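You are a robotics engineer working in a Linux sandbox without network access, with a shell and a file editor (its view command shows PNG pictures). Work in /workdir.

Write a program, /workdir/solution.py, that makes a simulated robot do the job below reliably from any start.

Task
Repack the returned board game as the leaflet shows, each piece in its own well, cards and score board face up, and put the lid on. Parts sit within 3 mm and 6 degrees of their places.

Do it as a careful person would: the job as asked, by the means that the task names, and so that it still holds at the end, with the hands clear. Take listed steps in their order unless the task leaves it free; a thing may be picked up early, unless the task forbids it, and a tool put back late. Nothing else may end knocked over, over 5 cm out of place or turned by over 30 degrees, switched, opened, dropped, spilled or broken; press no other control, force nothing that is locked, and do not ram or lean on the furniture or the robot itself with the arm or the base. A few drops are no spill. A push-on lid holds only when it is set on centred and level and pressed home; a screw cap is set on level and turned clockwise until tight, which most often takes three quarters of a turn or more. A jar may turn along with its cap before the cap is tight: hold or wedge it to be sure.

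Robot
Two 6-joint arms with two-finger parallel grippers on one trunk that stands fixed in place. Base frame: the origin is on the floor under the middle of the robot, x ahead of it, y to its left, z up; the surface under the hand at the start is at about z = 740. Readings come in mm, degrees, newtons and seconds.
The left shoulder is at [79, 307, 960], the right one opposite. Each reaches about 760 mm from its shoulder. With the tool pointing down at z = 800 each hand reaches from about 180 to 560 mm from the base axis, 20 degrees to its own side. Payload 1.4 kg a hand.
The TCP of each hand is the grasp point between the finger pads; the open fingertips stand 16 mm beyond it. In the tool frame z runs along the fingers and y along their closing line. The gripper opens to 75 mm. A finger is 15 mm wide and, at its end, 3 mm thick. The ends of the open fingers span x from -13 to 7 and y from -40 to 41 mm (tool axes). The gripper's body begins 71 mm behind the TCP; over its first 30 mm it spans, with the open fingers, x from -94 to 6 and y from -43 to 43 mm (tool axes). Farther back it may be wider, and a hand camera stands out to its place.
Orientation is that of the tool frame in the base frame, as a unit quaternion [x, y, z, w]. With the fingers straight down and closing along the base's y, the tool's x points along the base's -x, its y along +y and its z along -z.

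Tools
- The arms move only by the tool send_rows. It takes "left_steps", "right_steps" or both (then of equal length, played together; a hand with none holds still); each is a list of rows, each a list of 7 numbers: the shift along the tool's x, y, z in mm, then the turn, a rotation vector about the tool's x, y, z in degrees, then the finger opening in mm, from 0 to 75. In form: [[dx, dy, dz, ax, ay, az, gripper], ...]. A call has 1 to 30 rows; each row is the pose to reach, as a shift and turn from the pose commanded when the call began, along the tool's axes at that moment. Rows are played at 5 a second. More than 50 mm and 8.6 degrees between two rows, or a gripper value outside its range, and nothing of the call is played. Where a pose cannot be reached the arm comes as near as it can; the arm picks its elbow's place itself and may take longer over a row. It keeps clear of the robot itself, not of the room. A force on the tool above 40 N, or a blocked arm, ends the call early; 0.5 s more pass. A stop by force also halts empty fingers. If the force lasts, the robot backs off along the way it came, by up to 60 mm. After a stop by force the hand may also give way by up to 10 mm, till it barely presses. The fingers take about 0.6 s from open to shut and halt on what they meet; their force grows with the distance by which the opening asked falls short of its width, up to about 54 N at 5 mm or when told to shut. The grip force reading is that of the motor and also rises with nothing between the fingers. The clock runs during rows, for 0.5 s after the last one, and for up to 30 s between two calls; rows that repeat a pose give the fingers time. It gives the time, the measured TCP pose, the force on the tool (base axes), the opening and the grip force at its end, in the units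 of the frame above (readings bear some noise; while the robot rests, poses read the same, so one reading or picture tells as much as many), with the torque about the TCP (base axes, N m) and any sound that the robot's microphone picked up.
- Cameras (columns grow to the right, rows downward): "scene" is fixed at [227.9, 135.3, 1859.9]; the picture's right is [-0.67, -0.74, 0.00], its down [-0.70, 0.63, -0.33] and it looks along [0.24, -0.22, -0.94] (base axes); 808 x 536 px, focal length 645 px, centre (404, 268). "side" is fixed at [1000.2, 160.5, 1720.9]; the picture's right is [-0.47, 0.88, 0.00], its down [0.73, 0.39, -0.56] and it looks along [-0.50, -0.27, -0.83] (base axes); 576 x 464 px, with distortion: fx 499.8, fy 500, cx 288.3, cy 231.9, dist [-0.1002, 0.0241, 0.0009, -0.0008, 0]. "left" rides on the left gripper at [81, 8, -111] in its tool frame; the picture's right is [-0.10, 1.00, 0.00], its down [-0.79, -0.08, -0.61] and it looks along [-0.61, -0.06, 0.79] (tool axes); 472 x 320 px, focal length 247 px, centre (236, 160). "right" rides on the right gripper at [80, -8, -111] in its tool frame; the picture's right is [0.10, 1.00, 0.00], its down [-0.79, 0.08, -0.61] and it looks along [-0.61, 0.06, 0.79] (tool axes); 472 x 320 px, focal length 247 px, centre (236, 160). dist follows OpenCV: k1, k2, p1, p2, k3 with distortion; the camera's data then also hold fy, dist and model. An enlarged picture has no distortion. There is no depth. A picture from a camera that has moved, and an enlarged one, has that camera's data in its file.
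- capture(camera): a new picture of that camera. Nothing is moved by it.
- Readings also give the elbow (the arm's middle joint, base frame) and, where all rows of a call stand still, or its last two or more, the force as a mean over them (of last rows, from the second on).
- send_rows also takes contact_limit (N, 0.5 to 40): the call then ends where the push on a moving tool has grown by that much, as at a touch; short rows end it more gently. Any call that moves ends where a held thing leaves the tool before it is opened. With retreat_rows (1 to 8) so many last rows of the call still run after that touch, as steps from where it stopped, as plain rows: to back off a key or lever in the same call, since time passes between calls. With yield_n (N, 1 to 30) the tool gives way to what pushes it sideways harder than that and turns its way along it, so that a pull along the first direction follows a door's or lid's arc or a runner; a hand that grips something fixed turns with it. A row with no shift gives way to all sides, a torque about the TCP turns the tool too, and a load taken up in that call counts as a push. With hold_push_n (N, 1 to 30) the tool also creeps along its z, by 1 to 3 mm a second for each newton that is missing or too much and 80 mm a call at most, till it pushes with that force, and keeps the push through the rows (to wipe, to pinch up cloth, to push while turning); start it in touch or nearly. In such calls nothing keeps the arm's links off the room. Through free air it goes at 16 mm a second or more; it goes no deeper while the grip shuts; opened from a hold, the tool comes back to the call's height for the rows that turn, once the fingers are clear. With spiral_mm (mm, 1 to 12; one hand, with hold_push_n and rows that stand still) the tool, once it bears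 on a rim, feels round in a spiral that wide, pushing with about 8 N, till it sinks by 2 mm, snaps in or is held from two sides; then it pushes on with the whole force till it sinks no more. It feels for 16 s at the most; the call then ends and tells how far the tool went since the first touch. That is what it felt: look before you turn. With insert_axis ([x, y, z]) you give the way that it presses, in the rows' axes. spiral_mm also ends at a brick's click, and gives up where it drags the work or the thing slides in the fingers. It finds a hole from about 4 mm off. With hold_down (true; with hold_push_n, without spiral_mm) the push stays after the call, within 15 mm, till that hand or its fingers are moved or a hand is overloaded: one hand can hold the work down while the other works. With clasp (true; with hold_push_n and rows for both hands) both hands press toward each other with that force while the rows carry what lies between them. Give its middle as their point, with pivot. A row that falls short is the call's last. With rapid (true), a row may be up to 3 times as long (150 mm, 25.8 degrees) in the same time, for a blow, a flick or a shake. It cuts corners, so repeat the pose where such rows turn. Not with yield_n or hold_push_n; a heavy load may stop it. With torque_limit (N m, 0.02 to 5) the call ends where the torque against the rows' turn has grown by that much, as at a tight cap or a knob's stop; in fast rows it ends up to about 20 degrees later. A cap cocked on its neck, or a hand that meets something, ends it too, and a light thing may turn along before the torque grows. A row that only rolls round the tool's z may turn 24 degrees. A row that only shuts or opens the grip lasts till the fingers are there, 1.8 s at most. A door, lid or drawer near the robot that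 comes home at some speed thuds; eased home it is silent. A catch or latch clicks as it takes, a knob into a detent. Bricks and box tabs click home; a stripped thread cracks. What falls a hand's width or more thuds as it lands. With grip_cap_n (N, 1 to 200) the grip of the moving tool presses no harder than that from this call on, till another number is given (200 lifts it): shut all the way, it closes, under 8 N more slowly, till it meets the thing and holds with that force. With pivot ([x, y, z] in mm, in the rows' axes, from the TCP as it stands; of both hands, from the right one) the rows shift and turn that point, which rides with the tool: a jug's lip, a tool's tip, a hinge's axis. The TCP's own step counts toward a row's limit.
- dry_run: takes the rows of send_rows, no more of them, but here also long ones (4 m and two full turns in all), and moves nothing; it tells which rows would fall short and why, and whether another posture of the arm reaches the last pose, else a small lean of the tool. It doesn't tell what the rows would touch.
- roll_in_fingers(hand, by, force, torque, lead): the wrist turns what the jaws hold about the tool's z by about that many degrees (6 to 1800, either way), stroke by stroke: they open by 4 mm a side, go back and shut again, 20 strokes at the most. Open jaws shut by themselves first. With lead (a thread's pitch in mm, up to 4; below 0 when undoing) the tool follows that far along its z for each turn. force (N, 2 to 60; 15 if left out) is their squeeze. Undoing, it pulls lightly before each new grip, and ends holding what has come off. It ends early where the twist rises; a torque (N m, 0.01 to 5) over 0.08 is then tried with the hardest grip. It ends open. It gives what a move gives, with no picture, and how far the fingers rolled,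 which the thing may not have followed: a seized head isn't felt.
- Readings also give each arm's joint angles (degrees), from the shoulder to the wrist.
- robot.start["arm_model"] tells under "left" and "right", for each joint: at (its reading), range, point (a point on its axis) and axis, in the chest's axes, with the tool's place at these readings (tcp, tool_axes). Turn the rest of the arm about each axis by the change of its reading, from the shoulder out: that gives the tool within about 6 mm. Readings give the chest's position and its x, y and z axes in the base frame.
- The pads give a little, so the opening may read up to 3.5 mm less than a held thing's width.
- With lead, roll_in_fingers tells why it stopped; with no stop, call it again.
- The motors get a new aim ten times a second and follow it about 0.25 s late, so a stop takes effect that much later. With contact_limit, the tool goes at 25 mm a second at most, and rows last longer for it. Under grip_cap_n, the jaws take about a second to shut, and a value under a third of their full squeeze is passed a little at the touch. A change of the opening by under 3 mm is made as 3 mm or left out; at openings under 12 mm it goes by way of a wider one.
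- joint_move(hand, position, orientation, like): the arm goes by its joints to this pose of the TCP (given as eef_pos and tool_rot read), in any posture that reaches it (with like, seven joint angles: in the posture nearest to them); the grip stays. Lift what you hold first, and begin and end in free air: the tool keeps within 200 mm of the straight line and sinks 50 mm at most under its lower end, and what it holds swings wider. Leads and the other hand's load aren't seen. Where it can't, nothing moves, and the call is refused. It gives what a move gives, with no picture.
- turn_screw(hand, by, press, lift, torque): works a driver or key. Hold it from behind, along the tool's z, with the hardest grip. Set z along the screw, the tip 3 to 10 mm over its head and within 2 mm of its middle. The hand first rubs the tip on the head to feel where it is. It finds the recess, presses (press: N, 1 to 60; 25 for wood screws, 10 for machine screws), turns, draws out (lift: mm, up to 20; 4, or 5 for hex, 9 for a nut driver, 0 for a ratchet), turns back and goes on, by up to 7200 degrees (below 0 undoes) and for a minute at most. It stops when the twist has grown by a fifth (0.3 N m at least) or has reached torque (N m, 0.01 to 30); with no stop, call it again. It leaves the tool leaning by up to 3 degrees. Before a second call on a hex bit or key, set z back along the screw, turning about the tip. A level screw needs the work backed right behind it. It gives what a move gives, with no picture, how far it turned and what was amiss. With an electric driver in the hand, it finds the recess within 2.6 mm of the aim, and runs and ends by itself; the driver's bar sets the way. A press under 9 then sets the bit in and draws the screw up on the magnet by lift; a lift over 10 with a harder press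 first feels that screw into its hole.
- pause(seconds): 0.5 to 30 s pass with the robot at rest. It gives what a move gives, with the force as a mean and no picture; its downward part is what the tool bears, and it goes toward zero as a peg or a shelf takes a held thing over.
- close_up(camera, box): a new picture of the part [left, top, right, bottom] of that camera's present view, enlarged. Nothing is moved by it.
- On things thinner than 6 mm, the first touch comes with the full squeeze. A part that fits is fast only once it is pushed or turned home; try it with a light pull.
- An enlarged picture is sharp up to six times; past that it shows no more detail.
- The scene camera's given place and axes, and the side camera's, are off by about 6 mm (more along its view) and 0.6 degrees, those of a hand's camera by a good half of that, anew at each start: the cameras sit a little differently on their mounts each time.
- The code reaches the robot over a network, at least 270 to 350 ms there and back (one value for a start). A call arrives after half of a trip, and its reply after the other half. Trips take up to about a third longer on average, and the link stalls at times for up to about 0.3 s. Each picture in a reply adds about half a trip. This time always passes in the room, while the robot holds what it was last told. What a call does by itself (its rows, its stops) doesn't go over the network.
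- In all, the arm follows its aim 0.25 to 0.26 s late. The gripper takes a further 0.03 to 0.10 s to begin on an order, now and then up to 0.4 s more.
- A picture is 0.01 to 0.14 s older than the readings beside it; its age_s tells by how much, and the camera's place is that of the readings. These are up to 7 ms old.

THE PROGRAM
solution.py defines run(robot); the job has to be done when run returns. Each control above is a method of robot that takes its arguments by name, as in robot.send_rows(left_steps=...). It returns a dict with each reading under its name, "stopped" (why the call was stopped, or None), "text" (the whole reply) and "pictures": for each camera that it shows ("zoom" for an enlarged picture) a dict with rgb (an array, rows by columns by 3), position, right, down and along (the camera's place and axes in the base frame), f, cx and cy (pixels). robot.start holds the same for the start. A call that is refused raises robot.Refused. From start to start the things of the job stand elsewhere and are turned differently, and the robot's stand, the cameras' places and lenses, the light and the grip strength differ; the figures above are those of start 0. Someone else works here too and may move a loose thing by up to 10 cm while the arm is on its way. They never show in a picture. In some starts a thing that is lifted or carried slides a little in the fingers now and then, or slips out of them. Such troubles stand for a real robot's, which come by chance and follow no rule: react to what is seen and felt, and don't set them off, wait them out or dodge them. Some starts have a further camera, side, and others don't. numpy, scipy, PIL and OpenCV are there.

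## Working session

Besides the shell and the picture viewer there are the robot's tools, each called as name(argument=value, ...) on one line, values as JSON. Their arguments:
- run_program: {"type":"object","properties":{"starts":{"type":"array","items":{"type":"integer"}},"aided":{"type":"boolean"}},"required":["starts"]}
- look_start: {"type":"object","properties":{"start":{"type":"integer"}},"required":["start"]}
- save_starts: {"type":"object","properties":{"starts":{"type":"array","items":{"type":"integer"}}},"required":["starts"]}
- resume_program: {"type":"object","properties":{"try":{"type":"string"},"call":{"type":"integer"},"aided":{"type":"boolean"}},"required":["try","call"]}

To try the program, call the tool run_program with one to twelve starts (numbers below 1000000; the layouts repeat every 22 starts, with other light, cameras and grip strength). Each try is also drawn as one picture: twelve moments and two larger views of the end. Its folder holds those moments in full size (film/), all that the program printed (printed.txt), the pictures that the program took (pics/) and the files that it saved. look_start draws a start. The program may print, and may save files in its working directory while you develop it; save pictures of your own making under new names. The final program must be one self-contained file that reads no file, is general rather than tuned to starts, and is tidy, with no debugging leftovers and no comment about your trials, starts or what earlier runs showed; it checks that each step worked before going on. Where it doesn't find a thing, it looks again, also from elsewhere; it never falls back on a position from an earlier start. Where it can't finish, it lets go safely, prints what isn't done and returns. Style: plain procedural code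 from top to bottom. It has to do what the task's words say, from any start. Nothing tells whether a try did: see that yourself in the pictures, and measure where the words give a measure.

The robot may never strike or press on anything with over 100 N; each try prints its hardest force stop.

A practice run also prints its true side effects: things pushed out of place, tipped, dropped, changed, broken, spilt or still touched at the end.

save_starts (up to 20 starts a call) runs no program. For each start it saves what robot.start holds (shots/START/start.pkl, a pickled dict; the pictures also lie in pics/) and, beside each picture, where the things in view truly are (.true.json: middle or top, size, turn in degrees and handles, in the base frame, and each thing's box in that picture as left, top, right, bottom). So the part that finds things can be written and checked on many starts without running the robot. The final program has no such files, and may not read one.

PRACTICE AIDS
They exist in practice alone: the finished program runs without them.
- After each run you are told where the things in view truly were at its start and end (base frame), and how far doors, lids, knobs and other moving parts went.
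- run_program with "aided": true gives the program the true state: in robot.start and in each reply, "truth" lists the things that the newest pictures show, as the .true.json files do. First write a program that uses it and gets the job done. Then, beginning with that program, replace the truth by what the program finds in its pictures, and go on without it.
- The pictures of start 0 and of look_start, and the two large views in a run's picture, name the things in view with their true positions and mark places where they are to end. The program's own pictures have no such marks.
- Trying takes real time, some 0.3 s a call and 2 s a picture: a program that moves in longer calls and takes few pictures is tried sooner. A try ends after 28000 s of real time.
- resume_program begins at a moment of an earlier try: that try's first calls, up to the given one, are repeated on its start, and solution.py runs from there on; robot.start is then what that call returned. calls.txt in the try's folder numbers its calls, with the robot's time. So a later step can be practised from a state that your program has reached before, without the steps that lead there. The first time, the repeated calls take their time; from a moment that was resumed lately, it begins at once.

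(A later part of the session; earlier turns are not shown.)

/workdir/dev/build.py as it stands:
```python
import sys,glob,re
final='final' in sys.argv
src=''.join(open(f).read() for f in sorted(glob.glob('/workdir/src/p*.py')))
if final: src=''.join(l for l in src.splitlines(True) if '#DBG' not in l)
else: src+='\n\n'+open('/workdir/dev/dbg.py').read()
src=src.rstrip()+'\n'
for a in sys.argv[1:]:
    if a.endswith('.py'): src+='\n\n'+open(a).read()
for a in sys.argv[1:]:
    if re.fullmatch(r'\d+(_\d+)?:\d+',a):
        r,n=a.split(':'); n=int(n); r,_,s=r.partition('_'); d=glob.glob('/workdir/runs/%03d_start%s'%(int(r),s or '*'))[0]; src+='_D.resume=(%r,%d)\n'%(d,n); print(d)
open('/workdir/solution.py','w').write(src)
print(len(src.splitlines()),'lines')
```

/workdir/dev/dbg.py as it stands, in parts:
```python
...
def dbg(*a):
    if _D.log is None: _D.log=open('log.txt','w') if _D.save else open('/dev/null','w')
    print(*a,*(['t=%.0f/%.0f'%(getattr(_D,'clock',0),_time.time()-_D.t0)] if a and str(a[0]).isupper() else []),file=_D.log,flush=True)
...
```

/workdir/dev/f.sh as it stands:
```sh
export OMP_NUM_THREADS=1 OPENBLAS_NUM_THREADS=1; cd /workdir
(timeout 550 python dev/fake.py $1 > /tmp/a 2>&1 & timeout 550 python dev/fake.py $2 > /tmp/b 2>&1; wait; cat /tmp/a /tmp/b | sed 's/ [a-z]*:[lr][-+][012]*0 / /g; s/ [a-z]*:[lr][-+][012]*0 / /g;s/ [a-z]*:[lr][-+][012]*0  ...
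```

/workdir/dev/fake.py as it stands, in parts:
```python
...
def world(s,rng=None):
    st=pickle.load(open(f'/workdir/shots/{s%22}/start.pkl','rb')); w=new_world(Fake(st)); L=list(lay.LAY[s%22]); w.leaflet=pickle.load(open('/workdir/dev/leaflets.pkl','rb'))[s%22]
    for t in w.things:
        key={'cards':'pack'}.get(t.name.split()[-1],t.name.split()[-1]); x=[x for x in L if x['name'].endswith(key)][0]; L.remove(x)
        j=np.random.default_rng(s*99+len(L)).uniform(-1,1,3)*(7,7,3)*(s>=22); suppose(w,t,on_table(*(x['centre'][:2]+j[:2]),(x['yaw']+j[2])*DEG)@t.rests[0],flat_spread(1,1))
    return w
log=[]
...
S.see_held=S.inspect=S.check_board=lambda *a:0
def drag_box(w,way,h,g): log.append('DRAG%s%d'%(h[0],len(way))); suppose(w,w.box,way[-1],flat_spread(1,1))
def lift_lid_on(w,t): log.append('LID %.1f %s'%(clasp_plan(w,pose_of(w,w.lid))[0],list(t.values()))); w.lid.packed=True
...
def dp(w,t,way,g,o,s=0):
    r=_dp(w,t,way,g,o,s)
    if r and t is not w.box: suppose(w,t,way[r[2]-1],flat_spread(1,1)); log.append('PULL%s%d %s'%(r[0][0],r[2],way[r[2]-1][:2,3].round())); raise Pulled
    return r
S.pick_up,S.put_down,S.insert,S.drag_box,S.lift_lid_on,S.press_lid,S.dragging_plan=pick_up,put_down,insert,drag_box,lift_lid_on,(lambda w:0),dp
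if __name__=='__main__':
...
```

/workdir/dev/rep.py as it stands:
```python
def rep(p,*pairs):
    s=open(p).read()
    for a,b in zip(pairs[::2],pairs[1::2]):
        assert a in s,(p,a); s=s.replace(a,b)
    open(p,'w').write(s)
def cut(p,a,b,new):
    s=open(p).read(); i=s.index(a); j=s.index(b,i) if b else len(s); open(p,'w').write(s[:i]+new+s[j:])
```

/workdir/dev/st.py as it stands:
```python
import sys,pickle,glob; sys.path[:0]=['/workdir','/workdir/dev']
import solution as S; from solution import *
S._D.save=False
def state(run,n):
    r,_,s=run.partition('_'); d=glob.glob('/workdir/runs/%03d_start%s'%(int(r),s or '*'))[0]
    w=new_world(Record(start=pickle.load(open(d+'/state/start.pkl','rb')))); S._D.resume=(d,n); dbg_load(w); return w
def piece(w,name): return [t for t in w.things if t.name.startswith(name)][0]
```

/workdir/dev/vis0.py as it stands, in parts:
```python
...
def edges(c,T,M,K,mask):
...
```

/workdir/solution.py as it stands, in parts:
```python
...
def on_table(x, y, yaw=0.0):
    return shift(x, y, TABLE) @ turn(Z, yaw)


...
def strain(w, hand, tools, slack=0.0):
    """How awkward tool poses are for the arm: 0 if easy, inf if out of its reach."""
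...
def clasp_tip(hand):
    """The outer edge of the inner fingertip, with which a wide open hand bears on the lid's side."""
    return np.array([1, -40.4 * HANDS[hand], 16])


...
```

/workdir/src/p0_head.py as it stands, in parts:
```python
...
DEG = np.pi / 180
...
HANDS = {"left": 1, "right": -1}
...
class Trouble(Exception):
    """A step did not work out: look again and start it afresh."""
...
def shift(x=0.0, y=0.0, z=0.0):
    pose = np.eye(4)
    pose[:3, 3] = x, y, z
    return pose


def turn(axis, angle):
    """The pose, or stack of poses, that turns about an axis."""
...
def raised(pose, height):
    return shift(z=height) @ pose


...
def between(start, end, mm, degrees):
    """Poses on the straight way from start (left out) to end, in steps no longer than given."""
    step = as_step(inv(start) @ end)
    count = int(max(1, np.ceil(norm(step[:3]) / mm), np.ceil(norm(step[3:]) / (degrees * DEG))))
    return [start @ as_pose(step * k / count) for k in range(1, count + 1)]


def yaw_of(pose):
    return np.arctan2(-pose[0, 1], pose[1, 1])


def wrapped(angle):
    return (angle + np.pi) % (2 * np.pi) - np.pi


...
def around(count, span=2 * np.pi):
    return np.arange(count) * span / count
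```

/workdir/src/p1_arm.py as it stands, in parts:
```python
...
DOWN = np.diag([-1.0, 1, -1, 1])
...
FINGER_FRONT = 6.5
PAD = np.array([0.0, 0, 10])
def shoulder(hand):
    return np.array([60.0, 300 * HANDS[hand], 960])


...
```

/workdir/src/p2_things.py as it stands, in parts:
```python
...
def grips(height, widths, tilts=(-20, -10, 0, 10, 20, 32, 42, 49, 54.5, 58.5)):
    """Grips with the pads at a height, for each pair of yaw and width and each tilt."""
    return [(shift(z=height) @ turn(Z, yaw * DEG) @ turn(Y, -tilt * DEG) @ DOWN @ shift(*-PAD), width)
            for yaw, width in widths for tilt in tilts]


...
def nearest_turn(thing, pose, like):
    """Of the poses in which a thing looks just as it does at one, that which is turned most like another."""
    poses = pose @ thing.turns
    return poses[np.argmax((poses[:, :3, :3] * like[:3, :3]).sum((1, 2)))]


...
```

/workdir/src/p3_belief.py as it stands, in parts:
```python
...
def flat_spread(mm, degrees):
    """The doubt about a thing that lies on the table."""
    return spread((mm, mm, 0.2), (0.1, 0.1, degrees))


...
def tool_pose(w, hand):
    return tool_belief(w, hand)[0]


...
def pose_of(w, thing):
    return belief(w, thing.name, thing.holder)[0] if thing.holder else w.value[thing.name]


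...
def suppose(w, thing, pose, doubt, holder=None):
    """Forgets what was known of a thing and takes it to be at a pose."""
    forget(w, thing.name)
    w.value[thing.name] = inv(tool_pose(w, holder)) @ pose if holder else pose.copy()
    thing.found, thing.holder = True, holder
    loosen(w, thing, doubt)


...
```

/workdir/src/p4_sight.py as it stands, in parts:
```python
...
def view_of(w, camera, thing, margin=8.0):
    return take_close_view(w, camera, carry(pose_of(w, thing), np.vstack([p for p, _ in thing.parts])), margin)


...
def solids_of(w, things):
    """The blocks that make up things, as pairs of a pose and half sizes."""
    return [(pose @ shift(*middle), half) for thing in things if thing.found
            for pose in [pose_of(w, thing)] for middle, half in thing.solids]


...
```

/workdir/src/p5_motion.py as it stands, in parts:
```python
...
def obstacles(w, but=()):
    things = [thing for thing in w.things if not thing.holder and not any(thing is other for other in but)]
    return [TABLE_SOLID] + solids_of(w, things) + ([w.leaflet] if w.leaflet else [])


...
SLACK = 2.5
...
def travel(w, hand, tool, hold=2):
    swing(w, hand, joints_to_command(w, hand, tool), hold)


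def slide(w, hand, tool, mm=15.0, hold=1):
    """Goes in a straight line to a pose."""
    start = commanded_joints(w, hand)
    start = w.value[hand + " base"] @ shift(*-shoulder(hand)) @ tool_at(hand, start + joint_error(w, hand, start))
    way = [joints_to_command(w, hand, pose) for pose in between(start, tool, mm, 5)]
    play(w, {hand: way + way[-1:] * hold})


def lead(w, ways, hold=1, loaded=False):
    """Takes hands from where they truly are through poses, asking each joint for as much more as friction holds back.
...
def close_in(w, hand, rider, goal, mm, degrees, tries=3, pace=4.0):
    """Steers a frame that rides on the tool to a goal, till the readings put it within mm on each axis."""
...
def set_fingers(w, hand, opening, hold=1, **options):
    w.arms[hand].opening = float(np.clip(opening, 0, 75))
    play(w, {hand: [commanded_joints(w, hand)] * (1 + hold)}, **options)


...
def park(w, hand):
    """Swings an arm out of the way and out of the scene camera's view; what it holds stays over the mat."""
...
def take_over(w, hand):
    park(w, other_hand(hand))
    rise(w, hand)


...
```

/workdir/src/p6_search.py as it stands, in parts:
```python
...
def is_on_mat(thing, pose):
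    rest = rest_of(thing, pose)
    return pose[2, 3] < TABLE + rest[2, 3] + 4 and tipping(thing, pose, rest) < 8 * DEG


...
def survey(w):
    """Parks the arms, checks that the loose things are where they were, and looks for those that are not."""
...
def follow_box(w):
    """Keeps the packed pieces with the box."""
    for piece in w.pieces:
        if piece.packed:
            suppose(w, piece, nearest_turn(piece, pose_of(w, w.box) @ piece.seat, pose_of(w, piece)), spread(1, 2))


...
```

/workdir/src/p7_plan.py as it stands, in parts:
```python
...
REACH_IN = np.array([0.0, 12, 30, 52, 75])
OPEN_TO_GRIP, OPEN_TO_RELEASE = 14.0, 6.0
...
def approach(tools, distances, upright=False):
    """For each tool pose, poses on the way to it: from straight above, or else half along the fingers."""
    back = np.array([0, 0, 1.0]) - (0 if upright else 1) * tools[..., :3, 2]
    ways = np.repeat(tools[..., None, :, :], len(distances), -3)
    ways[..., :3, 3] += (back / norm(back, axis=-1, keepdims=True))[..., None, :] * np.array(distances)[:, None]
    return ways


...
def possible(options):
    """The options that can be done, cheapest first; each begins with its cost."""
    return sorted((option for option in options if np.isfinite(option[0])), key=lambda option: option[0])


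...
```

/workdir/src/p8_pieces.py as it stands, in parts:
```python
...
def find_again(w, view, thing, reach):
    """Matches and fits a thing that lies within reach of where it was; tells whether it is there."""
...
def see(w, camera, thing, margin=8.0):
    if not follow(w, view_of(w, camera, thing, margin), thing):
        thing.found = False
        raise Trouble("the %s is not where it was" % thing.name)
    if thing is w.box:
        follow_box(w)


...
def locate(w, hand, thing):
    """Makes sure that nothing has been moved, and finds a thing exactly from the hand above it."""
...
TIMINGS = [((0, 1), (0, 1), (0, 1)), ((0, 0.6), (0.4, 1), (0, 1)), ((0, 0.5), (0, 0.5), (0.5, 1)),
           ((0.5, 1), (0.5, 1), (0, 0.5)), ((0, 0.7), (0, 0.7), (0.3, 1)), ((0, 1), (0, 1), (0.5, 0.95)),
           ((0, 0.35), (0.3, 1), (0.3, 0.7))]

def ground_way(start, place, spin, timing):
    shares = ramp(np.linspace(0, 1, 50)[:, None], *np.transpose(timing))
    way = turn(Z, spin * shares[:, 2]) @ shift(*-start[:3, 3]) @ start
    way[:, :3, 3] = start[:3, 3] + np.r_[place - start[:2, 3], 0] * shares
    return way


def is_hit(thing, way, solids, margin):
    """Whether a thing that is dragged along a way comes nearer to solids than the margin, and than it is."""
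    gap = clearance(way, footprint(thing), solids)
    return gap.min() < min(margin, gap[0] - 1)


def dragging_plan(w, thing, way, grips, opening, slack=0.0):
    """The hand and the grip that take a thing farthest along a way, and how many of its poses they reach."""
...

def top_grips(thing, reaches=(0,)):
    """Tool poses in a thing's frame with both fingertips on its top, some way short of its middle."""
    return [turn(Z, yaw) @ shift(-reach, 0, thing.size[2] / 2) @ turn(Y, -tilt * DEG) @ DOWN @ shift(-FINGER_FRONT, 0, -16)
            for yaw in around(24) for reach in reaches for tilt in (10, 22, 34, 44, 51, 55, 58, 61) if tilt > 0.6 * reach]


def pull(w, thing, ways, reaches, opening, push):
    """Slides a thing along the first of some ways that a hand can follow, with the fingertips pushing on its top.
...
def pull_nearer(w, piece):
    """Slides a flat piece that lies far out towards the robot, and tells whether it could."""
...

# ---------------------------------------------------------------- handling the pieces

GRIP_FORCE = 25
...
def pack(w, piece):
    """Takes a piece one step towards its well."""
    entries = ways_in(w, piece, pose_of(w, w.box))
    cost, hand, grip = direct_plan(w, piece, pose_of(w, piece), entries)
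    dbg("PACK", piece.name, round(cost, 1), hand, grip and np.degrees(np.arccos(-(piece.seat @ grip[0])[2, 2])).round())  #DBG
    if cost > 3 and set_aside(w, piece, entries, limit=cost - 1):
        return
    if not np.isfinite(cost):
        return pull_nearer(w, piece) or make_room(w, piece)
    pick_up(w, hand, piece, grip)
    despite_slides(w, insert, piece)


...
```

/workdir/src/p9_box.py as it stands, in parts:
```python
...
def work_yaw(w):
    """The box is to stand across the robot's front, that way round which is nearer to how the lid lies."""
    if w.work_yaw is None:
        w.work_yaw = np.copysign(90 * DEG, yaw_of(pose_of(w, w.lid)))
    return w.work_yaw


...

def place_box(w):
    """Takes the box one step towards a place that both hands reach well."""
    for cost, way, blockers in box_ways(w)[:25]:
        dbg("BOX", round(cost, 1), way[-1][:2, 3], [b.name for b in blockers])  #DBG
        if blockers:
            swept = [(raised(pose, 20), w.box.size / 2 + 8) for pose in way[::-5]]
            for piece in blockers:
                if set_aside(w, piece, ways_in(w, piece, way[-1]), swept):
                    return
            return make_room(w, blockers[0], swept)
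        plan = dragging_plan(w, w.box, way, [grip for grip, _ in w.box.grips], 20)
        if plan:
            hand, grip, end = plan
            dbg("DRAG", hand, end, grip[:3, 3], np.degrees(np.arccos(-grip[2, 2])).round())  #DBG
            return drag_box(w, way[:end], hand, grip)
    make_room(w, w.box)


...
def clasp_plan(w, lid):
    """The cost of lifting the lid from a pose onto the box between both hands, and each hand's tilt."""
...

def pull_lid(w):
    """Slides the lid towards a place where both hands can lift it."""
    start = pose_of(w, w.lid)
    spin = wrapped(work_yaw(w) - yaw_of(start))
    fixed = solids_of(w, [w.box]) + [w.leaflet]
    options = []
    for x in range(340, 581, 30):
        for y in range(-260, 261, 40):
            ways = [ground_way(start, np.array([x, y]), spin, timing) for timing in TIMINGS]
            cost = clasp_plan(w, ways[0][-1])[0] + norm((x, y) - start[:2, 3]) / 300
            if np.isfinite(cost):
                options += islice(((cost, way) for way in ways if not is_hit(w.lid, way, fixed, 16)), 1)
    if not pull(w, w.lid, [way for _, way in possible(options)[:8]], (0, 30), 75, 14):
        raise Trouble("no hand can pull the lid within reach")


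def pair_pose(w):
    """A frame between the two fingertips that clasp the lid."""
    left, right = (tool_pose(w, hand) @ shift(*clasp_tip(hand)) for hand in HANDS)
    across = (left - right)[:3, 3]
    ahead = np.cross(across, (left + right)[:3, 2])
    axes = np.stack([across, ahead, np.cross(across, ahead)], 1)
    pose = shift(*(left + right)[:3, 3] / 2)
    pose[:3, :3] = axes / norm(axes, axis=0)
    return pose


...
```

```bash
cd /workdir && cat > dev/e.py <<'E'
from rep import *
cut('src/p8_pieces.py','def top_grips(','# ---------------------------------------------------------------- handling the pieces','''def top_grips(thing, opening=0):
    """Tool poses in a thing's frame with both fingertips on its top: about its middle or, given their
    opening, along its near edge or astride its near corner, where they reach it and turn it best."""
    poses = []
    for yaw in around(24):
        facing = np.round([np.cos(yaw), np.sin(yaw)], 3)
        room = thing.size[:2] / 2 - 9 - (opening / 2 + 3) * np.abs(facing[::-1])
        place = shift(*-np.sign(facing * opening) * room, thing.size[2] / 2) @ turn(Z, yaw)
        poses += [place @ turn(Y, -tilt * DEG) @ DOWN @ shift(-FINGER_FRONT, 0, -16) for tilt in (10, 22, 34)]
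    return poses


def drag(w, thing, ways, grips, opening, push=0):
    """Slides a thing along the first of some ways that a hand can follow, and tells whether there was one.

    The fingers pinch the thing or, given a push in mm, bear on its top.
    """
    for slack, way in product((0, SLACK), ways):
        plan = dragging_plan(w, thing, way, grips, opening, slack)
        if plan:
            break
    else:
        return False
    hand, grip, end = plan
    dbg("DRAG", thing.name, hand, end, way[0][:2, 3], way[end - 1][:2, 3], round(yaw_of(way[end - 1]) / DEG), grip[:3, 3], round(yaw_of(grip) / DEG), np.degrees(np.arccos(-grip[2, 2])).round())  #DBG
    take_over(w, hand)
    w.arms[hand].opening = opening
    travel(w, hand, approach(way[0] @ grip, REACH_IN)[-1])
    locate(w, hand, thing)
    for distance in (22, 3 * bool(push)):
        start = nearest_turn(thing, pose_of(w, thing), way[0])
        close_in(w, hand, shift(*PAD), approach(start @ grip, [distance])[0] @ shift(*PAD), 1.8, 2, pace=8)
        if distance > 3:
            see(w, hand, thing)
    thing.found = False
    tools = [tool_pose(w, hand)]
    if push:
        tools += between(tools[-1], raised(start @ grip, -push), 4, 3)
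    else:
        set_fingers(w, hand, 0, 3, grip_cap_n=45 if thing is w.box else GRIP_FORCE)
    for pose in way[end - 1:2:-4][::-1]:
        tools += between(tools[-1], raised(pose @ grip, -push), 9, 4)
    lead(w, {hand: tools[1:]}, 3)
    if not push:
        close_in(w, hand, inv(grip), way[end - 1], (5, 5, 50), (90, 90, 2), 2)
        set_fingers(w, hand, opening, 2)
    slide(w, hand, approach(tool_pose(w, hand), REACH_IN)[-1], 10)
    park(w, hand)
    suppose(w, thing, way[end - 1], flat_spread(15, 8))
    thing.found = find_again(w, view_of(w, "scene", thing, 50), thing, 45)
    dbg("DRAGGED", thing.found, pose_of(w, thing)[:2, 3], round(yaw_of(pose_of(w, thing)) / DEG))  #DBG
    if not thing.found:
        raise Trouble("the %s did not come along" % thing.name)
    follow_box(w)
    return True


def drag_nearer(w, piece):
    """Slides a piece that lies far out towards the robot, held anyhow, and tells whether it could."""
    start = pose_of(w, piece)
    away = min((start[:2, 3] - shoulder(hand)[:2] for hand in HANDS), key=norm)
    if norm(away) < 540 or not is_on_mat(piece, start):
        return False
    ways = [ground_way(start, start[:2, 3] - turn(Z, aside * DEG)[:2, :2] @ away * length / norm(away), 0, TIMINGS[0])
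            for length in (90, 50) for aside in (0, -25, 25, -50, 50)]
    ways = [way for way in ways if not is_hit(piece, way, obstacles(w, [piece])[1:], 20)]
    pinches = [inv(start) @ shift(*start[:3, 3]) @ pose @ shift(z=-back) for back in (0, 4)
               for pose, _ in grips(3, [(yaw, 0) for yaw in range(-90, 91, 10)], (32, 42, 49, 54.5, 58.5))]
    return (drag(w, piece, ways, pinches, min(norm(piece.size[:2]) + OPEN_TO_GRIP, 75))
            or piece.size.max() > 100 and drag(w, piece, ways, top_grips(piece, 20), 20, 10))


''')
rep('src/p8_pieces.py','pull_nearer(w, piece) or','drag_nearer(w, piece) or')
cut('src/p9_box.py','def drag_box(','def place_box(','')
rep('src/p9_box.py','''        plan = dragging_plan(w, w.box, way, [grip for grip, _ in w.box.grips], 20)
        if plan:
            hand, grip, end = plan
            dbg("DRAG", hand, end, grip[:3, 3], np.degrees(np.arccos(-grip[2, 2])).round())  #DBG
            return drag_box(w, way[:end], hand, grip)
''','''        if drag(w, w.box, [way], [grip for grip, _ in w.box.grips], 20):
            return
''','''    if not pull(w, w.lid, [way for _, way in possible(options)[:8]], (0, 30), 75, 14):''','''    if not drag(w, w.lid, [way for _, way in possible(options)[:8]], top_grips(w.lid, 75), 75, 14):''')
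rep('dev/fake.py',"if r and t is not w.box: suppose(w,t,way[r[2]-1],flat_spread(1,1)); log.append('PULL%s%d %s'%(r[0][0],r[2],way[r[2]-1][:2,3].round())); raise Pulled",
"if r: suppose(w,t,way[r[2]-1],flat_spread(1,1)); follow_box(w); log.append('DRAG-%s-%s%d%s'%(t.name[:5],r[0][0],r[2],'s'*bool(s))); raise Pulled",
"S.drag_box,","","insert,drag_box,","insert,")
E
cd /workdir && PYTHONPATH=dev python dev/e.py && python dev/build.py && sh dev/f.sh "22 24 26 28 30 32 34 36 38 40 42" "23 25 27 29 31 33 35 37 39 41 43"
```

```text
2492 lines
22 31s [310.   0.] fir:r+0> DRAG-box-r30 DRAG-box-l50 ora:r+54> tim:l+54>^ blu:l+32> DRAG-lid-r50 LID 0.5 [12, 0]
24 18s [310.   0.] gre:l+0> red:l+0> DRAG-box-l50 tim:l+54>^ sco:r+0 DRAG-lid-r50 LID 0.5 [12, 0]
26 22s [310. -40.] tub:r+0> DRAG-box-r50 tim:l+54>^ fir:r+42> sec:l+49> sco:r+0> DRAG-lid-r50 LID 0.5 [12, 0]
28 26s [310. -80.] gre:r+0> DRAG-box-r50 pur:l+42> tub:r+42> tim:l-45>^ yel:l+42> sco:r+10> DRAG-lid-r50s LID 0.5 [12, 0]
30 29s [310.   0.] tim:r+54>^ DRAG-box-r46 DRAG-box-l50 pur:l+42> tub:r+54> fir:l+32> red:r+54> DRAG-lid-r50 LID 0.5 [12, 0]
32 10s [310. -40.] DRAG-box-r50 ora:r+49> tim:l+54>^ sco:r+0 DRAG-lid-r50 LID 0.5 [12, 0]
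34 12s [310. -40.] DRAG-box-l50 tim:l-45>^ fir:l+54> sec:l+49> gre:l+32> red:l+32> yel:l+42> DRAG-lid-r50 LID 0.5 [12, 0]
36 54s [310.   0.] ora:l+0> red:l+0> blu:r+20> sco:r+0> DRAG-box-l44 DRAG-box-l50 tim:l-45>^ gre:l+42> DRAG-lid-r50 LID 0.5 [12, 0]
38 17s [310.   0.] blu:l+0> DRAG-box-r50 tim:l+54>^ fir:r+42> DRAG-secon-l50s sec:l+42> gre:l+42> DRAG-lid-r50 LID 0.5 [12, 0]
40 15s [310. -80.] DRAG-box-l50 pur:l+42> tim:l+54>^ red:l+42> DRAG-lid-r50 LID 0.5 [12, 0]
42 28s [310.   0.] sec:l+0> red:r+0> sco:r+0> DRAG-box-r50 tub:r+49> tim:l+54>^ yel:r+42> DRAG-lid-r50 LID 0.5 [12, 0]
23 28s [310.   0.] fir:r+0> sec:r+0> yel:l+0> DRAG-box-r50 tub:r+42> tim:l-36>^ sco:r+0 DRAG-lid-r50 LID 0.5 [12, 0]
25 16s [310.   0.] DRAG-box-r50 DRAG-orang-l50s ora:l+42> tim:l-45>^ red:l+32> DRAG-lid-r50 LID 0.5 [12, 0]
27 16s [310.   0.] sco:r+0> DRAG-box-r50 tub:l+32> tim:l-45>^ gre:l+32> blu:l+42> DRAG-lid-r50 LID 0.5 [12, 0]
29 35s [310. -40.] sec:r+0> red:l+0> DRAG-box-r50 DRAG-orang-l50s ora:l+32> tim:r+54>^ sco:r-10 DRAG-lid-r50 LID 0.5 [12, 0]
31 13s [310.   0.] DRAG-box-r50 tub:l+32> tim:l+54>^ fir:r+49> red:r+49> sco:r+0> DRAG-lid-r50 LID 0.5 [12, 0]
33 19s [310.  40.] gre:l+0> blu:l+0> DRAG-box-l50 ora:l+32> pur:l+42> tim:l+58>^ sco:r+0 DRAG-lid-r50 LID 0.5 [12, 0]
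35 12s [310.   0.] DRAG-box-r50 tub:l+58> tim:l-45>^ fir:r+42> sec:r+54> gre:l+32> DRAG-lid-r50 LID 0.5 [12, 0]
37 11s [310.   0.] DRAG-box-r50 tim:l+54>^ gre:l+32> red:l+58> DRAG-lid-r50 LID 0.5 [12, 0]
39 18s [310. -80.] tim:r+54>^ DRAG-box-r50 ora:r+42> pur:l+42> blu:l+0 yel:l+42> sco:r+20> DRAG-lid-r50 LID 0.5 [12, 0]
41 18s [310.   0.] sec:l+0> DRAG-box-r50 ora:l+42> tim:r+54>^ sco:r+10 DRAG-lid-r50 LID 0.5 [12, 0]
43 40s [310.   0.] yel:r+0> sco:r-10> DRAG-box-l31 DRAG-box-l50 tim:l+54>^ ora:l+54> red:l+0 DRAG-lid-r50 LID 0.5 [12, 0]
```

```bash
cd /workdir && sed -i 's/for pose, _ in grips(3, /for pose, _ in grips(5, /' src/p8_pieces.py && python dev/build.py 37_28:613
```

```text
/workdir/runs/037_start28
2493 lines
```

resume_program(try="037_start28", call=613)

```text
start 28: the program ran to its end; ended at 1279 s after 108 calls; force stops 0; side effects: none; picture: runs/040_start28/film.png
truly, at the start (base frame, mm): blue game box middle [372.0, -287.0, 764.0], turned -81.0 degrees; game pawn middle [362.0, -112.0, 756.0], turned -17.0 degrees; game pawn middle [521.0, 123.0, 756.0], turned 120.0 degrees; game pawn middle [503.0, 59.0, 756.0], turned -139.0 degrees; game pawn middle [691.0, 314.0, 756.0], turned 8.0 degrees; game die middle [452.0, 58.0, 749.0], turned 158.0 degrees; game die middle [414.0, 156.0, 749.0], turned 163.0 degrees; sand timer middle [279.0, 95.0, 775.0], turned 60.0 degrees; token tub middle [653.0, -84.0, 753.0], turned 166.0 degrees; card pack middle [540.0, -44.0, 749.0], turned 20.0 degrees; card pack middle [662.0, 228.0, 749.0], turned 80.0 degrees; score board middle [473.0, -489.0, 746.0], turned 175.0 degrees; picture lid middle [716.0, -501.0, 756.0], turned 61.0 degrees
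truly, at the end (base frame, mm): blue game box middle [313.0, -43.0, 764.0], turned 89.0 degrees; game pawn middle [354.0, -129.0, 761.0], turned -90.0 degrees; game pawn middle [356.0, -97.0, 761.0], turned -137.0 degrees; game pawn middle [355.0, -66.0, 761.0], turned -170.0 degrees; game pawn middle [356.0, -36.0, 761.0], turned -97.0 degrees; game die middle [363.0, 3.0, 762.0], turned 178.0 degrees; game die middle [363.0, 39.0, 762.0], turned -91.0 degrees; sand timer middle [331.0, 18.0, 761.0], turned 180.0 degrees; card pack middle [280.0, -107.0, 763.0], turned 89.0 degrees; card pack middle [282.0, -29.0, 763.0], turned -90.0 degrees; score board middle [280.0, -41.0, 778.0], turned 89.0 degrees; picture lid middle [525.0, -108.0, 756.0], turned 71.0 degrees
Trouble: the lid did not come along.
Trouble: the lid did not come along.
Trouble: the lid did not come along.
Trouble: the lid did not come along.
Trouble: the lid did not come along.
Trouble: the lid did not come along.
Trouble: the lid did not come along.
Not done: lid.
```

```bash
cd /workdir && grep "DRAG\|CLASP\|play\|again" runs/040_start28/log.txt | cut -c1-200
```

```text
CLASP inf {'left': 0, 'right': 0} [ 711.21 -500.45  756.04] 60.503623161108095 t=1034/4
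DRAG lid right 50 [ 711.21 -500.45] [ 490. -100.] 90 [-65.8   61.95  32.9 ] -75 34.0 t=1034/6
  again lid [0.69, 0.6] [0.83, 0.83, 0.83]
  again lid [0.42, 0.45] [0.04, 0.06, 0.06]
DRAGGED False [ 490. -100.] 90 t=1074/21
CLASP inf {'left': 0, 'right': 0} [ 512.4  -131.29  756.05] 65.2036352229987 t=1074/25
DRAG lid right 50 [ 512.4  -131.29] [ 490. -100.] 90 [-100.38    0.     32.89] 0 10.0 t=1074/27
  again lid [0.74, 0.74] [0.94, 0.94, 0.94]
  play right t=1099 err [ -5.45 -22.19  13.45] F [-5.0, -3.8, 21.2] 
  again lid [0.45, 0.5] [0.05, 0.08, 0.05]
DRAGGED False [ 490. -100.] 90 t=1108/38
CLASP inf {'left': 0, 'right': 0} [ 526.22 -107.05  756.04] 68.9255722292226 t=1108/42
DRAG lid right 50 [ 526.22 -107.05] [ 490. -100.] 90 [-100.38    0.     32.89] 0 10.0 t=1108/44
  again lid [0.74, 0.75] [0.96, 0.96, 0.96]
  play right t=1133 err [-0.28 -7.35 12.79] F [-2.5, -0.3, 22.3] 
  again lid [0.45, 0.51] [0.04, 0.07, 0.05]
DRAGGED False [ 490. -100.] 90 t=1142/55
CLASP inf {'left': 0, 'right': 0} [ 526.18 -106.15  756.04] 69.30036118824962 t=1142/59
DRAG lid right 50 [ 526.18 -106.15] [ 490. -100.] 90 [-100.38    0.     32.89] 0 10.0 t=1142/61
  again lid [0.74, 0.75] [0.96, 0.96, 0.96]
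  play right t=1166 err [ 2.4   3.48 11.71] F [1.9, 2.2, 21.3] 
  again lid [0.45, 0.51] [0.04, 0.06, 0.09]
DRAGGED False [ 490. -100.] 90 t=1176/73
CLASP inf {'left': 0, 'right': 0} [ 525.05 -106.71  756.04] 69.78813505732265 t=1176/77
DRAG lid right 50 [ 525.05 -106.71] [ 490. -100.] 90 [-100.38    0.     32.89] 0 10.0 t=1176/79
  again lid [0.74, 0.75] [0.96, 0.96, 0.96]
  play right t=1200 err [ 1.47  1.93 12.65] F [1.8, 2.3, 22.6] 
  again lid [0.45, 0.51] [0.05, 0.09, 0.07]
DRAGGED False [ 490. -100.] 90 t=1209/91
CLASP inf {'left': 0, 'right': 0} [ 524.15 -107.16  756.04] 70.19726416568129 t=1209/95
DRAG lid right 50 [ 524.15 -107.16] [ 490. -100.] 90 [-100.38    0.     32.89] 0 10.0 t=1209/97
  again lid [0.74, 0.75] [0.96, 0.96, 0.96]
  play right t=1234 err [ 2.22  0.44 13.06] F [-2.2, -0.1, 22.0] 
  again lid [0.46, 0.52] [0.04, 0.09, 0.07]
DRAGGED False [ 490. -100.] 90 t=1243/108
CLASP inf {'left': 0, 'right': 0} [ 523.68 -107.11  756.04] 70.53588417655747 t=1243/112
DRAG lid right 50 [ 523.68 -107.11] [ 490. -100.] 90 [-100.38    0.     32.89] 0 10.0 t=1243/114
  again lid [0.73, 0.75] [0.97, 0.97, 0.97]
  play right t=1268 err [ 2.06  1.8  13.01] F [-3.6, 0.4, 23.1] 
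  again lid [0.46, 0.52] [0.06, 0.14, 0.05]
DRAGGED False [ 490. -100.] 90 t=1277/126
```

View /workdir/runs/040_start28/film.png

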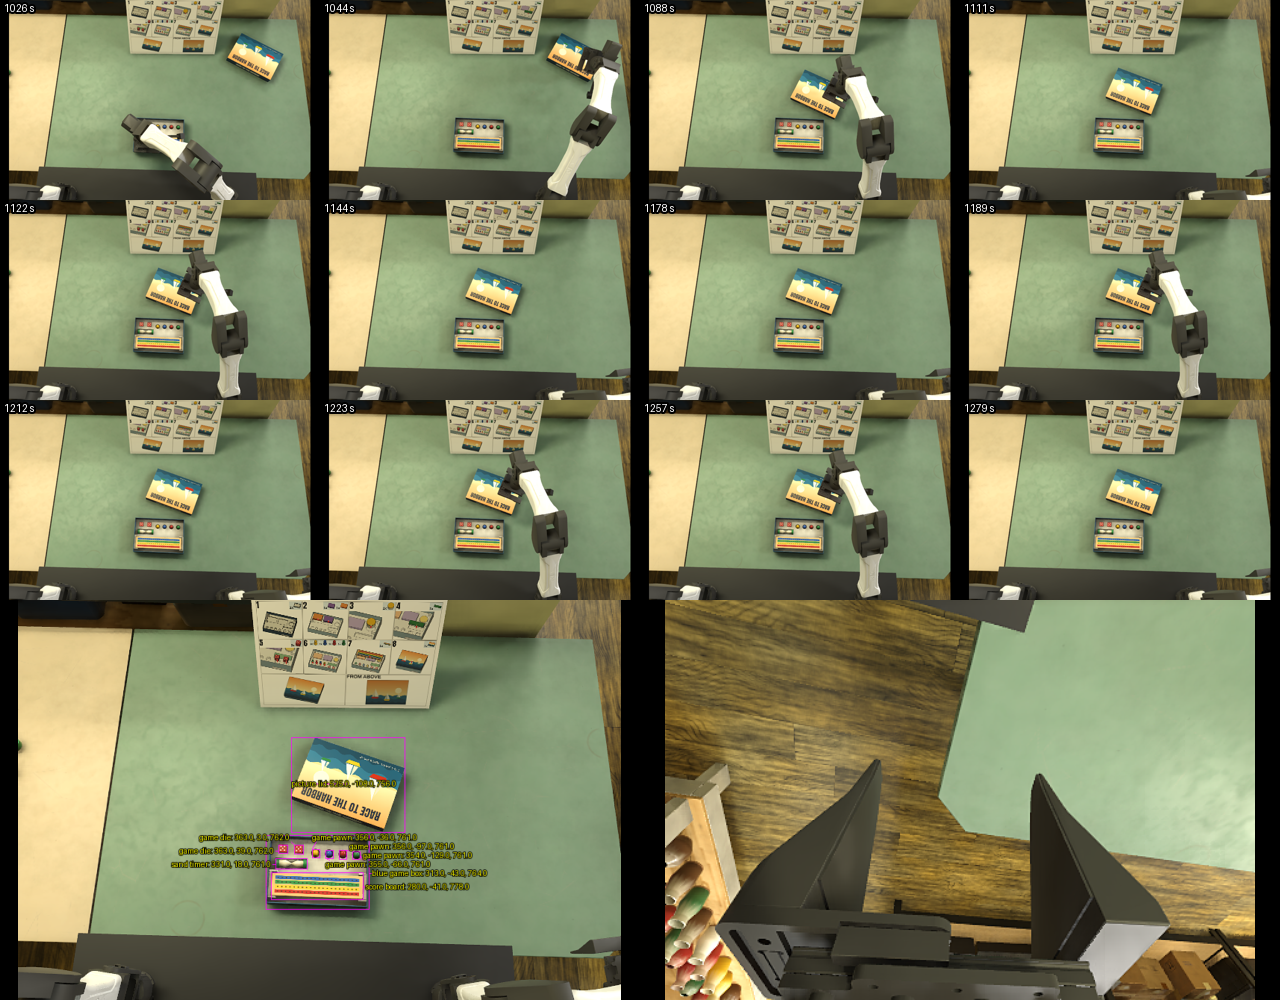

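```bash
cd /workdir && awk '$2=="right" && $3>=10 {print}' runs/040_start28/joints.txt | python -c "
import sys,numpy as np
np.set_printoptions(precision=1,suppress=True,linewidth=200)
for l in sys.stdin:
    p=l.split(); v=np.array(p[3:],float)
    if v[17]<790: print(p[0],p[2],v[:6],v[:6]-v[6:12],v[12:15],v[15:])
" | head -12
cat > dev/tt.py <<'E'
from st import *
w=state('37_17',622); print(pose_of(w,w.box)[:2,3])
import solution as S
def cg(hand,tilt,gap,half,skew):
    side=HANDS[hand]
    return shift(side*(half+gap),0,8)@turn(Z,skew*DEG)@turn(Y,10*DEG*side)@turn(Z,-90*DEG)@turn(Y,-tilt*DEG)@DOWN@shift(*-clasp_tip(hand))
for half,hx in ((113,78),(78,113)):
 for th in (0,15,30,45,-15,-30,-45):
  rows=[]
  for x in (490,520,550,580):
    ok=[]
    for y in range(-200,201,20):
        P=on_table(x,y,(90+th)*DEG)@shift(z=16)
        good=all(any(np.isfinite(strain(w,h,np.array([raised(P,z)@cg(h,t,g,half,0) for g in (18,-15) for z in (0,75)])).max()) for t in (0,12,22,32,42)) for h in HANDS)
        if good: ok.append(y)
    rows.append('%d:%s'%(x,(min(ok),max(ok)) if ok else '-'))
  print(half,th,*rows)
E
python dev/tt.py
```

```text
625 72 [-28.8  32.6 115.2  -1.8  77.2 -27.4] [ 0.2  0.1  0.4  3.6  1.1 -0. ] [ 4.1 -4.1  3.3] [ 473.3 -497.9  788.3]
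626 72 [  9.7  21.6 136.4 -14.5  91.   -3.8] [ 0.3  0.6  0.3  3.9 -0.   0.2] [-3.6 -4.7 10.5] [ 444.5 -243.2  787.6]
627 72 [ 22.6  25.2 130.4 -11.9  95.9   4. ] [ 0.2  0.7  0.1  3.8 -0.7  0.4] [-3.4 -4.4  8.3] [ 446.8 -163.   788.3]
642 20 [ 16.4  47.1  85.4  42.8  81.9 -76.9] [ 0.2  1.4  0.1 -3.3 -6.2 -2.7] [-5.  -3.8 21.2] [ 482.1 -220.4  786.1]
657 20 [ 16.4  47.1  85.4  42.8  81.9 -76.9] [ 0.   1.5  0.3 -1.7 -2.4 -2. ] [-2.5 -0.3 22.3] [ 488.4 -205.9  786.2]
672 20 [ 16.4  46.9  85.4  42.8  81.9 -76.9] [-0.   1.2  0.7 -0.8  0.7 -2.7] [ 1.9  2.2 21.3] [ 492.  -195.1  786.9]
687 20 [ 16.4  47.   85.4  42.8  81.9 -76.9] [-0.   1.6  0.2 -0.6  0.2 -2.8] [ 1.8  2.3 22.6] [ 490.5 -196.7  786.6]
702 20 [ 16.4  47.1  85.4  42.8  81.9 -76.9] [ 0.   1.5  0.6 -0.9 -0.3 -3.3] [-2.2 -0.1 22. ] [ 491.1 -198.3  786.5]
717 20 [ 16.4  47.1  85.4  42.8  81.9 -76.9] [-0.1  1.4  0.7 -0.9 -0.1 -3.6] [-3.6  0.4 23.1] [ 490.9 -196.9  786.5]
[305.89 -79.57]
113 0 490:(-200, 200) 520:(-200, 200) 550:(-200, 200) 580:(-200, 200)
113 15 490:(-200, 200) 520:(-200, 200) 550:(-200, 200) 580:(-200, 160)
113 30 490:(-200, 200) 520:(-200, 200) 550:(-200, 120) 580:(-120, 20)
113 45 490:(-200, 120) 520:(-100, 0) 550:- 580:-
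113 -15 490:(-200, 200) 520:(-200, 200) 550:(-200, 200) 580:(-180, 200)
113 -30 490:(-200, 200) 520:(-200, 200) 550:(-140, 200) 580:(-60, 180)
113 -45 490:(-140, 200) 520:(-40, 160) 550:- 580:-
78 0 490:(-200, 200) 520:(-200, 200) 550:(-200, 200) 580:(-180, 180)
78 15 490:(-200, 200) 520:(-200, 200) 550:(-200, 200) 580:(-180, 160)
78 30 490:(-200, 200) 520:(-180, 180) 550:(-160, 140) 580:(-140, 60)
78 45 490:(-180, 140) 520:(-160, 80) 550:- 580:-
78 -15 490:(-200, 200) 520:(-200, 200) 550:(-200, 200) 580:(-160, 180)
78 -30 490:(-200, 200) 520:(-200, 180) 550:(-160, 160) 580:(-80, 140)
78 -45 490:(-160, 180) 520:(-100, 160) 550:(0, 120) 580:-
```

```bash
cd /workdir && grep "== state" runs/040_start28/log.txt | head -3; cat > dev/exp.py <<'E'
_tg=top_grips
def top_grips(t,o=0):
    g=_tg(t,o)
    return [p for k,p in enumerate(g) if (k//3)%6 in (2,3,4) and k%3<2] if o else g
_ns=next_step; _cnt=[0]
def next_step(w):
    _cnt[0]+=1
    if _cnt[0]>3: w.lid.packed=True; return
    _ns(w)
E
N=$(grep "== state" runs/040_start28/log.txt | sed -n 3p | cut -d' ' -f3); echo $N; python dev/build.py dev/exp.py 40_28:$N
```

```text
== state 613
== state 633
== state 648
648
/workdir/runs/040_start28
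2504 lines
```

resume_program(try="040_start28", call=648)

```text
start 28: the program ran to its end; ended at 1206 s after 47 calls; force stops 0; side effects: none; picture: runs/041_start28/film.png
truly, at the start (base frame, mm): blue game box middle [372.0, -287.0, 764.0], turned -81.0 degrees; game pawn middle [362.0, -112.0, 756.0], turned -17.0 degrees; game pawn middle [521.0, 123.0, 756.0], turned 120.0 degrees; game pawn middle [503.0, 59.0, 756.0], turned -139.0 degrees; game pawn middle [691.0, 314.0, 756.0], turned 8.0 degrees; game die middle [452.0, 58.0, 749.0], turned 158.0 degrees; game die middle [414.0, 156.0, 749.0], turned 163.0 degrees; sand timer middle [279.0, 95.0, 775.0], turned 60.0 degrees; token tub middle [653.0, -84.0, 753.0], turned 166.0 degrees; card pack middle [540.0, -44.0, 749.0], turned 20.0 degrees; card pack middle [662.0, 228.0, 749.0], turned 80.0 degrees; score board middle [473.0, -489.0, 746.0], turned 175.0 degrees; picture lid middle [716.0, -501.0, 756.0], turned 61.0 degrees
truly, at the end (base frame, mm): blue game box middle [313.0, -43.0, 764.0], turned 89.0 degrees; game pawn middle [354.0, -129.0, 761.0], turned -90.0 degrees; game pawn middle [356.0, -97.0, 761.0], turned -137.0 degrees; game pawn middle [355.0, -66.0, 761.0], turned -170.0 degrees; game pawn middle [356.0, -36.0, 761.0], turned -97.0 degrees; game die middle [363.0, 3.0, 762.0], turned 178.0 degrees; game die middle [363.0, 39.0, 762.0], turned -91.0 degrees; sand timer middle [331.0, 18.0, 761.0], turned 180.0 degrees; card pack middle [280.0, -107.0, 763.0], turned 89.0 degrees; card pack middle [282.0, -29.0, 763.0], turned -90.0 degrees; score board middle [280.0, -41.0, 778.0], turned 89.0 degrees; picture lid middle [528.0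, -111.0, 756.0], turned 70.0 degrees
Trouble: the lid did not come along.
Trouble: the lid did not come along.
Trouble: the lid did not come along.
The game is packed and its lid is on.
```

```bash
cd /workdir && grep "DRAG\|CLASP\|play" runs/041_start28/log.txt | cut -c1-200
```

```text
CLASP inf {'left': 0, 'right': 0} [ 526.22 -107.05  756.04] 68.92603853074822 t=0/28
DRAG lid right 50 [ 526.22 -107.05] [ 490. -100.] 90 [-67.12  45.61  32.89] -60 10.0 t=0/30
  play right t=1132 err [ 0.01  5.62 10.16] F [-6.9, 3.1, 20.2] 
DRAGGED False [ 490. -100.] 90 t=1139/40
CLASP inf {'left': 0, 'right': 0} [ 526.37 -108.74  756.04] 69.2438315495887 t=1139/44
DRAG lid right 50 [ 526.37 -108.74] [ 490. -100.] 90 [-67.12  45.61  32.89] -60 10.0 t=1139/46
  play right t=1162 err [ 1.68  4.42 10.14] F [-1.4, 4.6, 21.7] 
DRAGGED False [ 490. -100.] 90 t=1170/56
CLASP inf {'left': 0, 'right': 0} [ 526.38 -109.55  756.04] 69.44312757505938 t=1170/60
DRAG lid right 50 [ 526.38 -109.55] [ 490. -100.] 90 [-67.12  45.61  32.89] -60 10.0 t=1170/62
  play right t=1196 err [1.33 2.67 9.58] F [-0.7, 5.4, 20.2] 
DRAGGED False [ 490. -100.] 90 t=1203/73
```

```bash
cd /workdir && cat > dev/e.py <<'E'
from rep import *
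cut('src/p8_pieces.py','def top_grips(','def drag(','''def top_grips(thing, inset=None):
    """Tool poses in a thing's frame with the fingertips on its top: at its middle, or by an inset within its near edges."""
    poses = []
    for yaw in around(24):
        place = np.sign(np.round([np.cos(yaw), np.sin(yaw)], 3)) * (inset - thing.size[:2] / 2) if inset else (0, 0)
        poses += [shift(*place, thing.size[2] / 2) @ turn(Z, yaw) @ turn(Y, -tilt * DEG) @ DOWN @ shift(-FINGER_FRONT, 0, -16)
                  for tilt in (10, 22, 34)]
    return poses


''')
rep('src/p8_pieces.py','''    if not thing.found:
        raise Trouble("the %s did not come along" % thing.name)
    follow_box(w)
''','''    if not thing.found:
        survey(w)
    follow_box(w)
''','''def drag_nearer(w, piece):
    """Slides a piece that lies far out towards the robot, held anyhow, and tells whether it could."""
    start = pose_of(w, piece)''','''def drag_nearer(w, piece):
    """Slides a thing that lies far out towards the robot, held anyhow, and tells whether it could."""
    start = pose_of(w, piece)''','''drag(w, piece, ways, top_grips(piece, 20), 20, 10))''','''drag(w, piece, ways, top_grips(piece, 20), 14, PUSH))''',
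'''def ground_way(''','''# How far below a thing's top the fingertips aim to hold it by friction, and over how many mm it then turns by a radian.
PUSH, TURNING_WAY = 14.0, 500.0


def ground_way(''')
s=open('src/p8_pieces.py').read(); a=s.index('def drag_nearer'); b=s.index('# ---------------------------------------------------------------- handling the pieces')
open('src/p8_pieces.py','w').write(s[:a]+s[a:b].replace('piece','thing')+s[b:])
cut('src/p9_box.py','def pull_lid(','def pair_pose(','''def pull_lid(w):
    """Slides the lid towards a place where both hands can lift it, by a detour if it has to turn much."""
    start = pose_of(w, w.lid)
    spin = wrapped(work_yaw(w) - yaw_of(start))
    fixed = solids_of(w, [w.box]) + [w.leaflet]
    places = possible((clasp_plan(w, on_table(x, y, work_yaw(w)) @ w.lid.rests[0])[0] + norm((x, y) - start[:2, 3]) / 300, (x, y))
                      for x in range(340, 581, 30) for y in range(-260, 261, 40))
    options = []
    for (cost, place), x, y in product(places[:20], (460, 500, 540, 570), range(-40, 421, 40)):
        via = np.array([x, np.copysign(1, start[1, 3]) * y])
        legs = norm([via - start[:2, 3], place - via], axis=1)
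        turns = np.sign(spin) * legs * min(abs(spin) / legs.sum(), 1 / TURNING_WAY)
        if legs.min() > 40:
            options.append((cost + legs.sum() / 300 + 20 * abs(spin - turns.sum()), via, place, turns))
    ways = (np.vstack([first[::2], ground_way(first[-1], place, turns[1], TIMINGS[0])[1::2]])
            for _, via, place, turns in possible(options) for first in [ground_way(start, via, turns[0], TIMINGS[0])])
    ways = list(islice((way for way in ways if not is_hit(w.lid, way, fixed, 16)), 8))
    if not (drag(w, w.lid, ways, top_grips(w.lid), 75, PUSH) or drag_nearer(w, w.lid)):
        raise Trouble("no hand can pull the lid within reach")


''')
rep('dev/fake.py',"'s'*bool(s))); raise","'s'*bool(s))+('(%d,%d,%d)'%(*way[r[2]-1][:2,3],yaw_of(way[r[2]-1])/DEG) if t is w.lid else '')); raise")
E
PYTHONPATH=dev python dev/e.py && python dev/build.py && cat > dev/tt.py <<'E'
from fake import *
import time
for s in range(22):
    w=world(s); print(s,pose_of(w,w.lid)[:2,3].round(),round(yaw_of(pose_of(w,w.lid))/DEG),end='; ')
print()
w0=world(6); rng=np.random.default_rng(0)
for k in range(24):
    w=world(6); log.clear(); t0=time.time()
    P=on_table(rng.uniform(420,730),rng.uniform(250,520)*rng.choice([-1,1]),rng.uniform(-np.pi,np.pi))@w.lid.rests[0]
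    if k%3==0: P=on_table(rng.uniform(530,600),rng.uniform(-200,200),rng.uniform(-np.pi,np.pi))@w.lid.rests[0]
    suppose(w,w.lid,P,flat_spread(1,1)); suppose(w,w.box,on_table(310,rng.choice([-80,0,40]),work_yaw(w)),flat_spread(1,1))
    for p in w.pieces: p.packed=True
    follow_box(w)
    try:
        for j in range(8):
            try: next_step(w)
            except Pulled: pass
            if w.lid.packed: break
    except Trouble as e: log.append(str(e))
    print(P[:2,3].round(),round(yaw_of(P)/DEG),'%.0fs'%(time.time()-t0),*log)
E
python dev/tt.py
```

```text
2499 lines
0 [ 549. -427.] 106; 1 [ 681. -441.] -60; 2 [ 577. -255.] -77; 3 [ 571. -168.] -87; 4 [ 594. -375.] -80; 5 [ 586. -270.] -98; 6 [ 716. -501.] 61; 7 [ 579. -392.] -84; 8 [ 564. -336.] -72; 9 [ 582. -299.] -102; 10 [ 704. -444.] 15; 11 [ 588. -320.] -93; 12 [ 586. -282.] 87; 13 [ 587. -359.] -83; 14 [ 562. -166.] -83; 15 [ 600. -310.] 91; 16 [ 575. -357.] -102; 17 [ 589. -393.] -165; 18 [ 572. -299.] -86; 19 [ 652. -454.] -85; 20 [ 606. -475.] -90; 21 [ 572. -397.] -85; 
[587. 165.] 38 1s DRAG-lid-l50(490,100,89) LID 0.5 [0, 12]
[646. 397.] 114 1s DRAG-lid-l50(490,100,90) LID 0.5 [0, 12]
[421. 481.] 83 1s DRAG-lid-l50(430,180,90) LID 0.5 [0, 12]
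[ 560. -189.] -135 1s DRAG-lid-r50(520,-60,-90) LID 0.5 [12, 12]
[ 628. -425.] -42 1s DRAG-lid-r50(520,-60,-90) LID 0.5 [12, 12]
[ 729. -515.] 54 5s DRAG-lid-r50(643,-487,54) DRAG-lid-r50(490,-100,90) LID 0.5 [12, 0]
[567. -76.] -5 8s DRAG-lid-r50(520,20,-89) LID 0.5 [12, 12]
[696. 502.] 26 4s DRAG-lid-l50(609,474,25) DRAG-lid-l50(490,100,90) LID 0.5 [0, 12]
[520. 410.] -39 1s DRAG-lid-l50(490,100,-90) LID 0.5 [0, 12]
[588. 115.] -94 1s DRAG-lid-l50(520,60,-90) LID 0.5 [12, 12]
[692. 266.] -126 4s DRAG-lid-l50(601,270,-125) DRAG-lid-l50(490,100,-90) LID 0.5 [0, 12]
[560. 465.] -161 2s DRAG-lid-l50(490,100,-90) LID 0.5 [0, 12]
[551.  69.] -108 1s DRAG-lid-l50(520,20,-90) LID 0.5 [12, 12]
[712. 349.] 46 4s DRAG-lid-l50(622,341,46) DRAG-lid-l50(430,180,90) LID 0.5 [0, 12]
[ 707. -369.] 0 5s DRAG-lid-r50(617,-359,0) DRAG-lid-r50(430,-220,-79) DRAG-lid-r50(430,-220,-89) LID 1.0 [12, 0]
[562. 103.] -1 1s DRAG-lid-l50(520,-20,-85) LID 0.5 [12, 12]
[ 584. -462.] 84 2s DRAG-lid-r50(490,-100,90) LID 0.5 [12, 0]
[ 640. -502.] 82 2s DRAG-lid-r50(490,-100,90) LID 0.5 [12, 0]
[599. 183.] -126 1s DRAG-lid-l50(490,100,-90) LID 0.5 [0, 12]
[ 722. -490.] -7 16s DRAG-lid-r50(635,-465,-7) DRAG-lid-r50(460,-180,-53) DRAG-lid-r50(490,-100,-89) LID 0.5 [12, 0]
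[ 492. -467.] -84 1s DRAG-lid-r50(430,-220,-90) LID 1.0 [12, 0]
[581.  46.] -170 1s DRAG-lid-l50(520,60,-90) LID 0.5 [12, 12]
[ 643. -254.] 5 1s DRAG-lid-r50(520,20,80) LID 0.9 [12, 12]
[ 708. -268.] -156 3s DRAG-lid-r50(618,-272,-155) DRAG-lid-r50(430,-180,-89) LID 0.5 [12, 0]
```

```bash
cd /workdir && python dev/build.py 40_28:648
```

```text
/workdir/runs/040_start28
2500 lines
```

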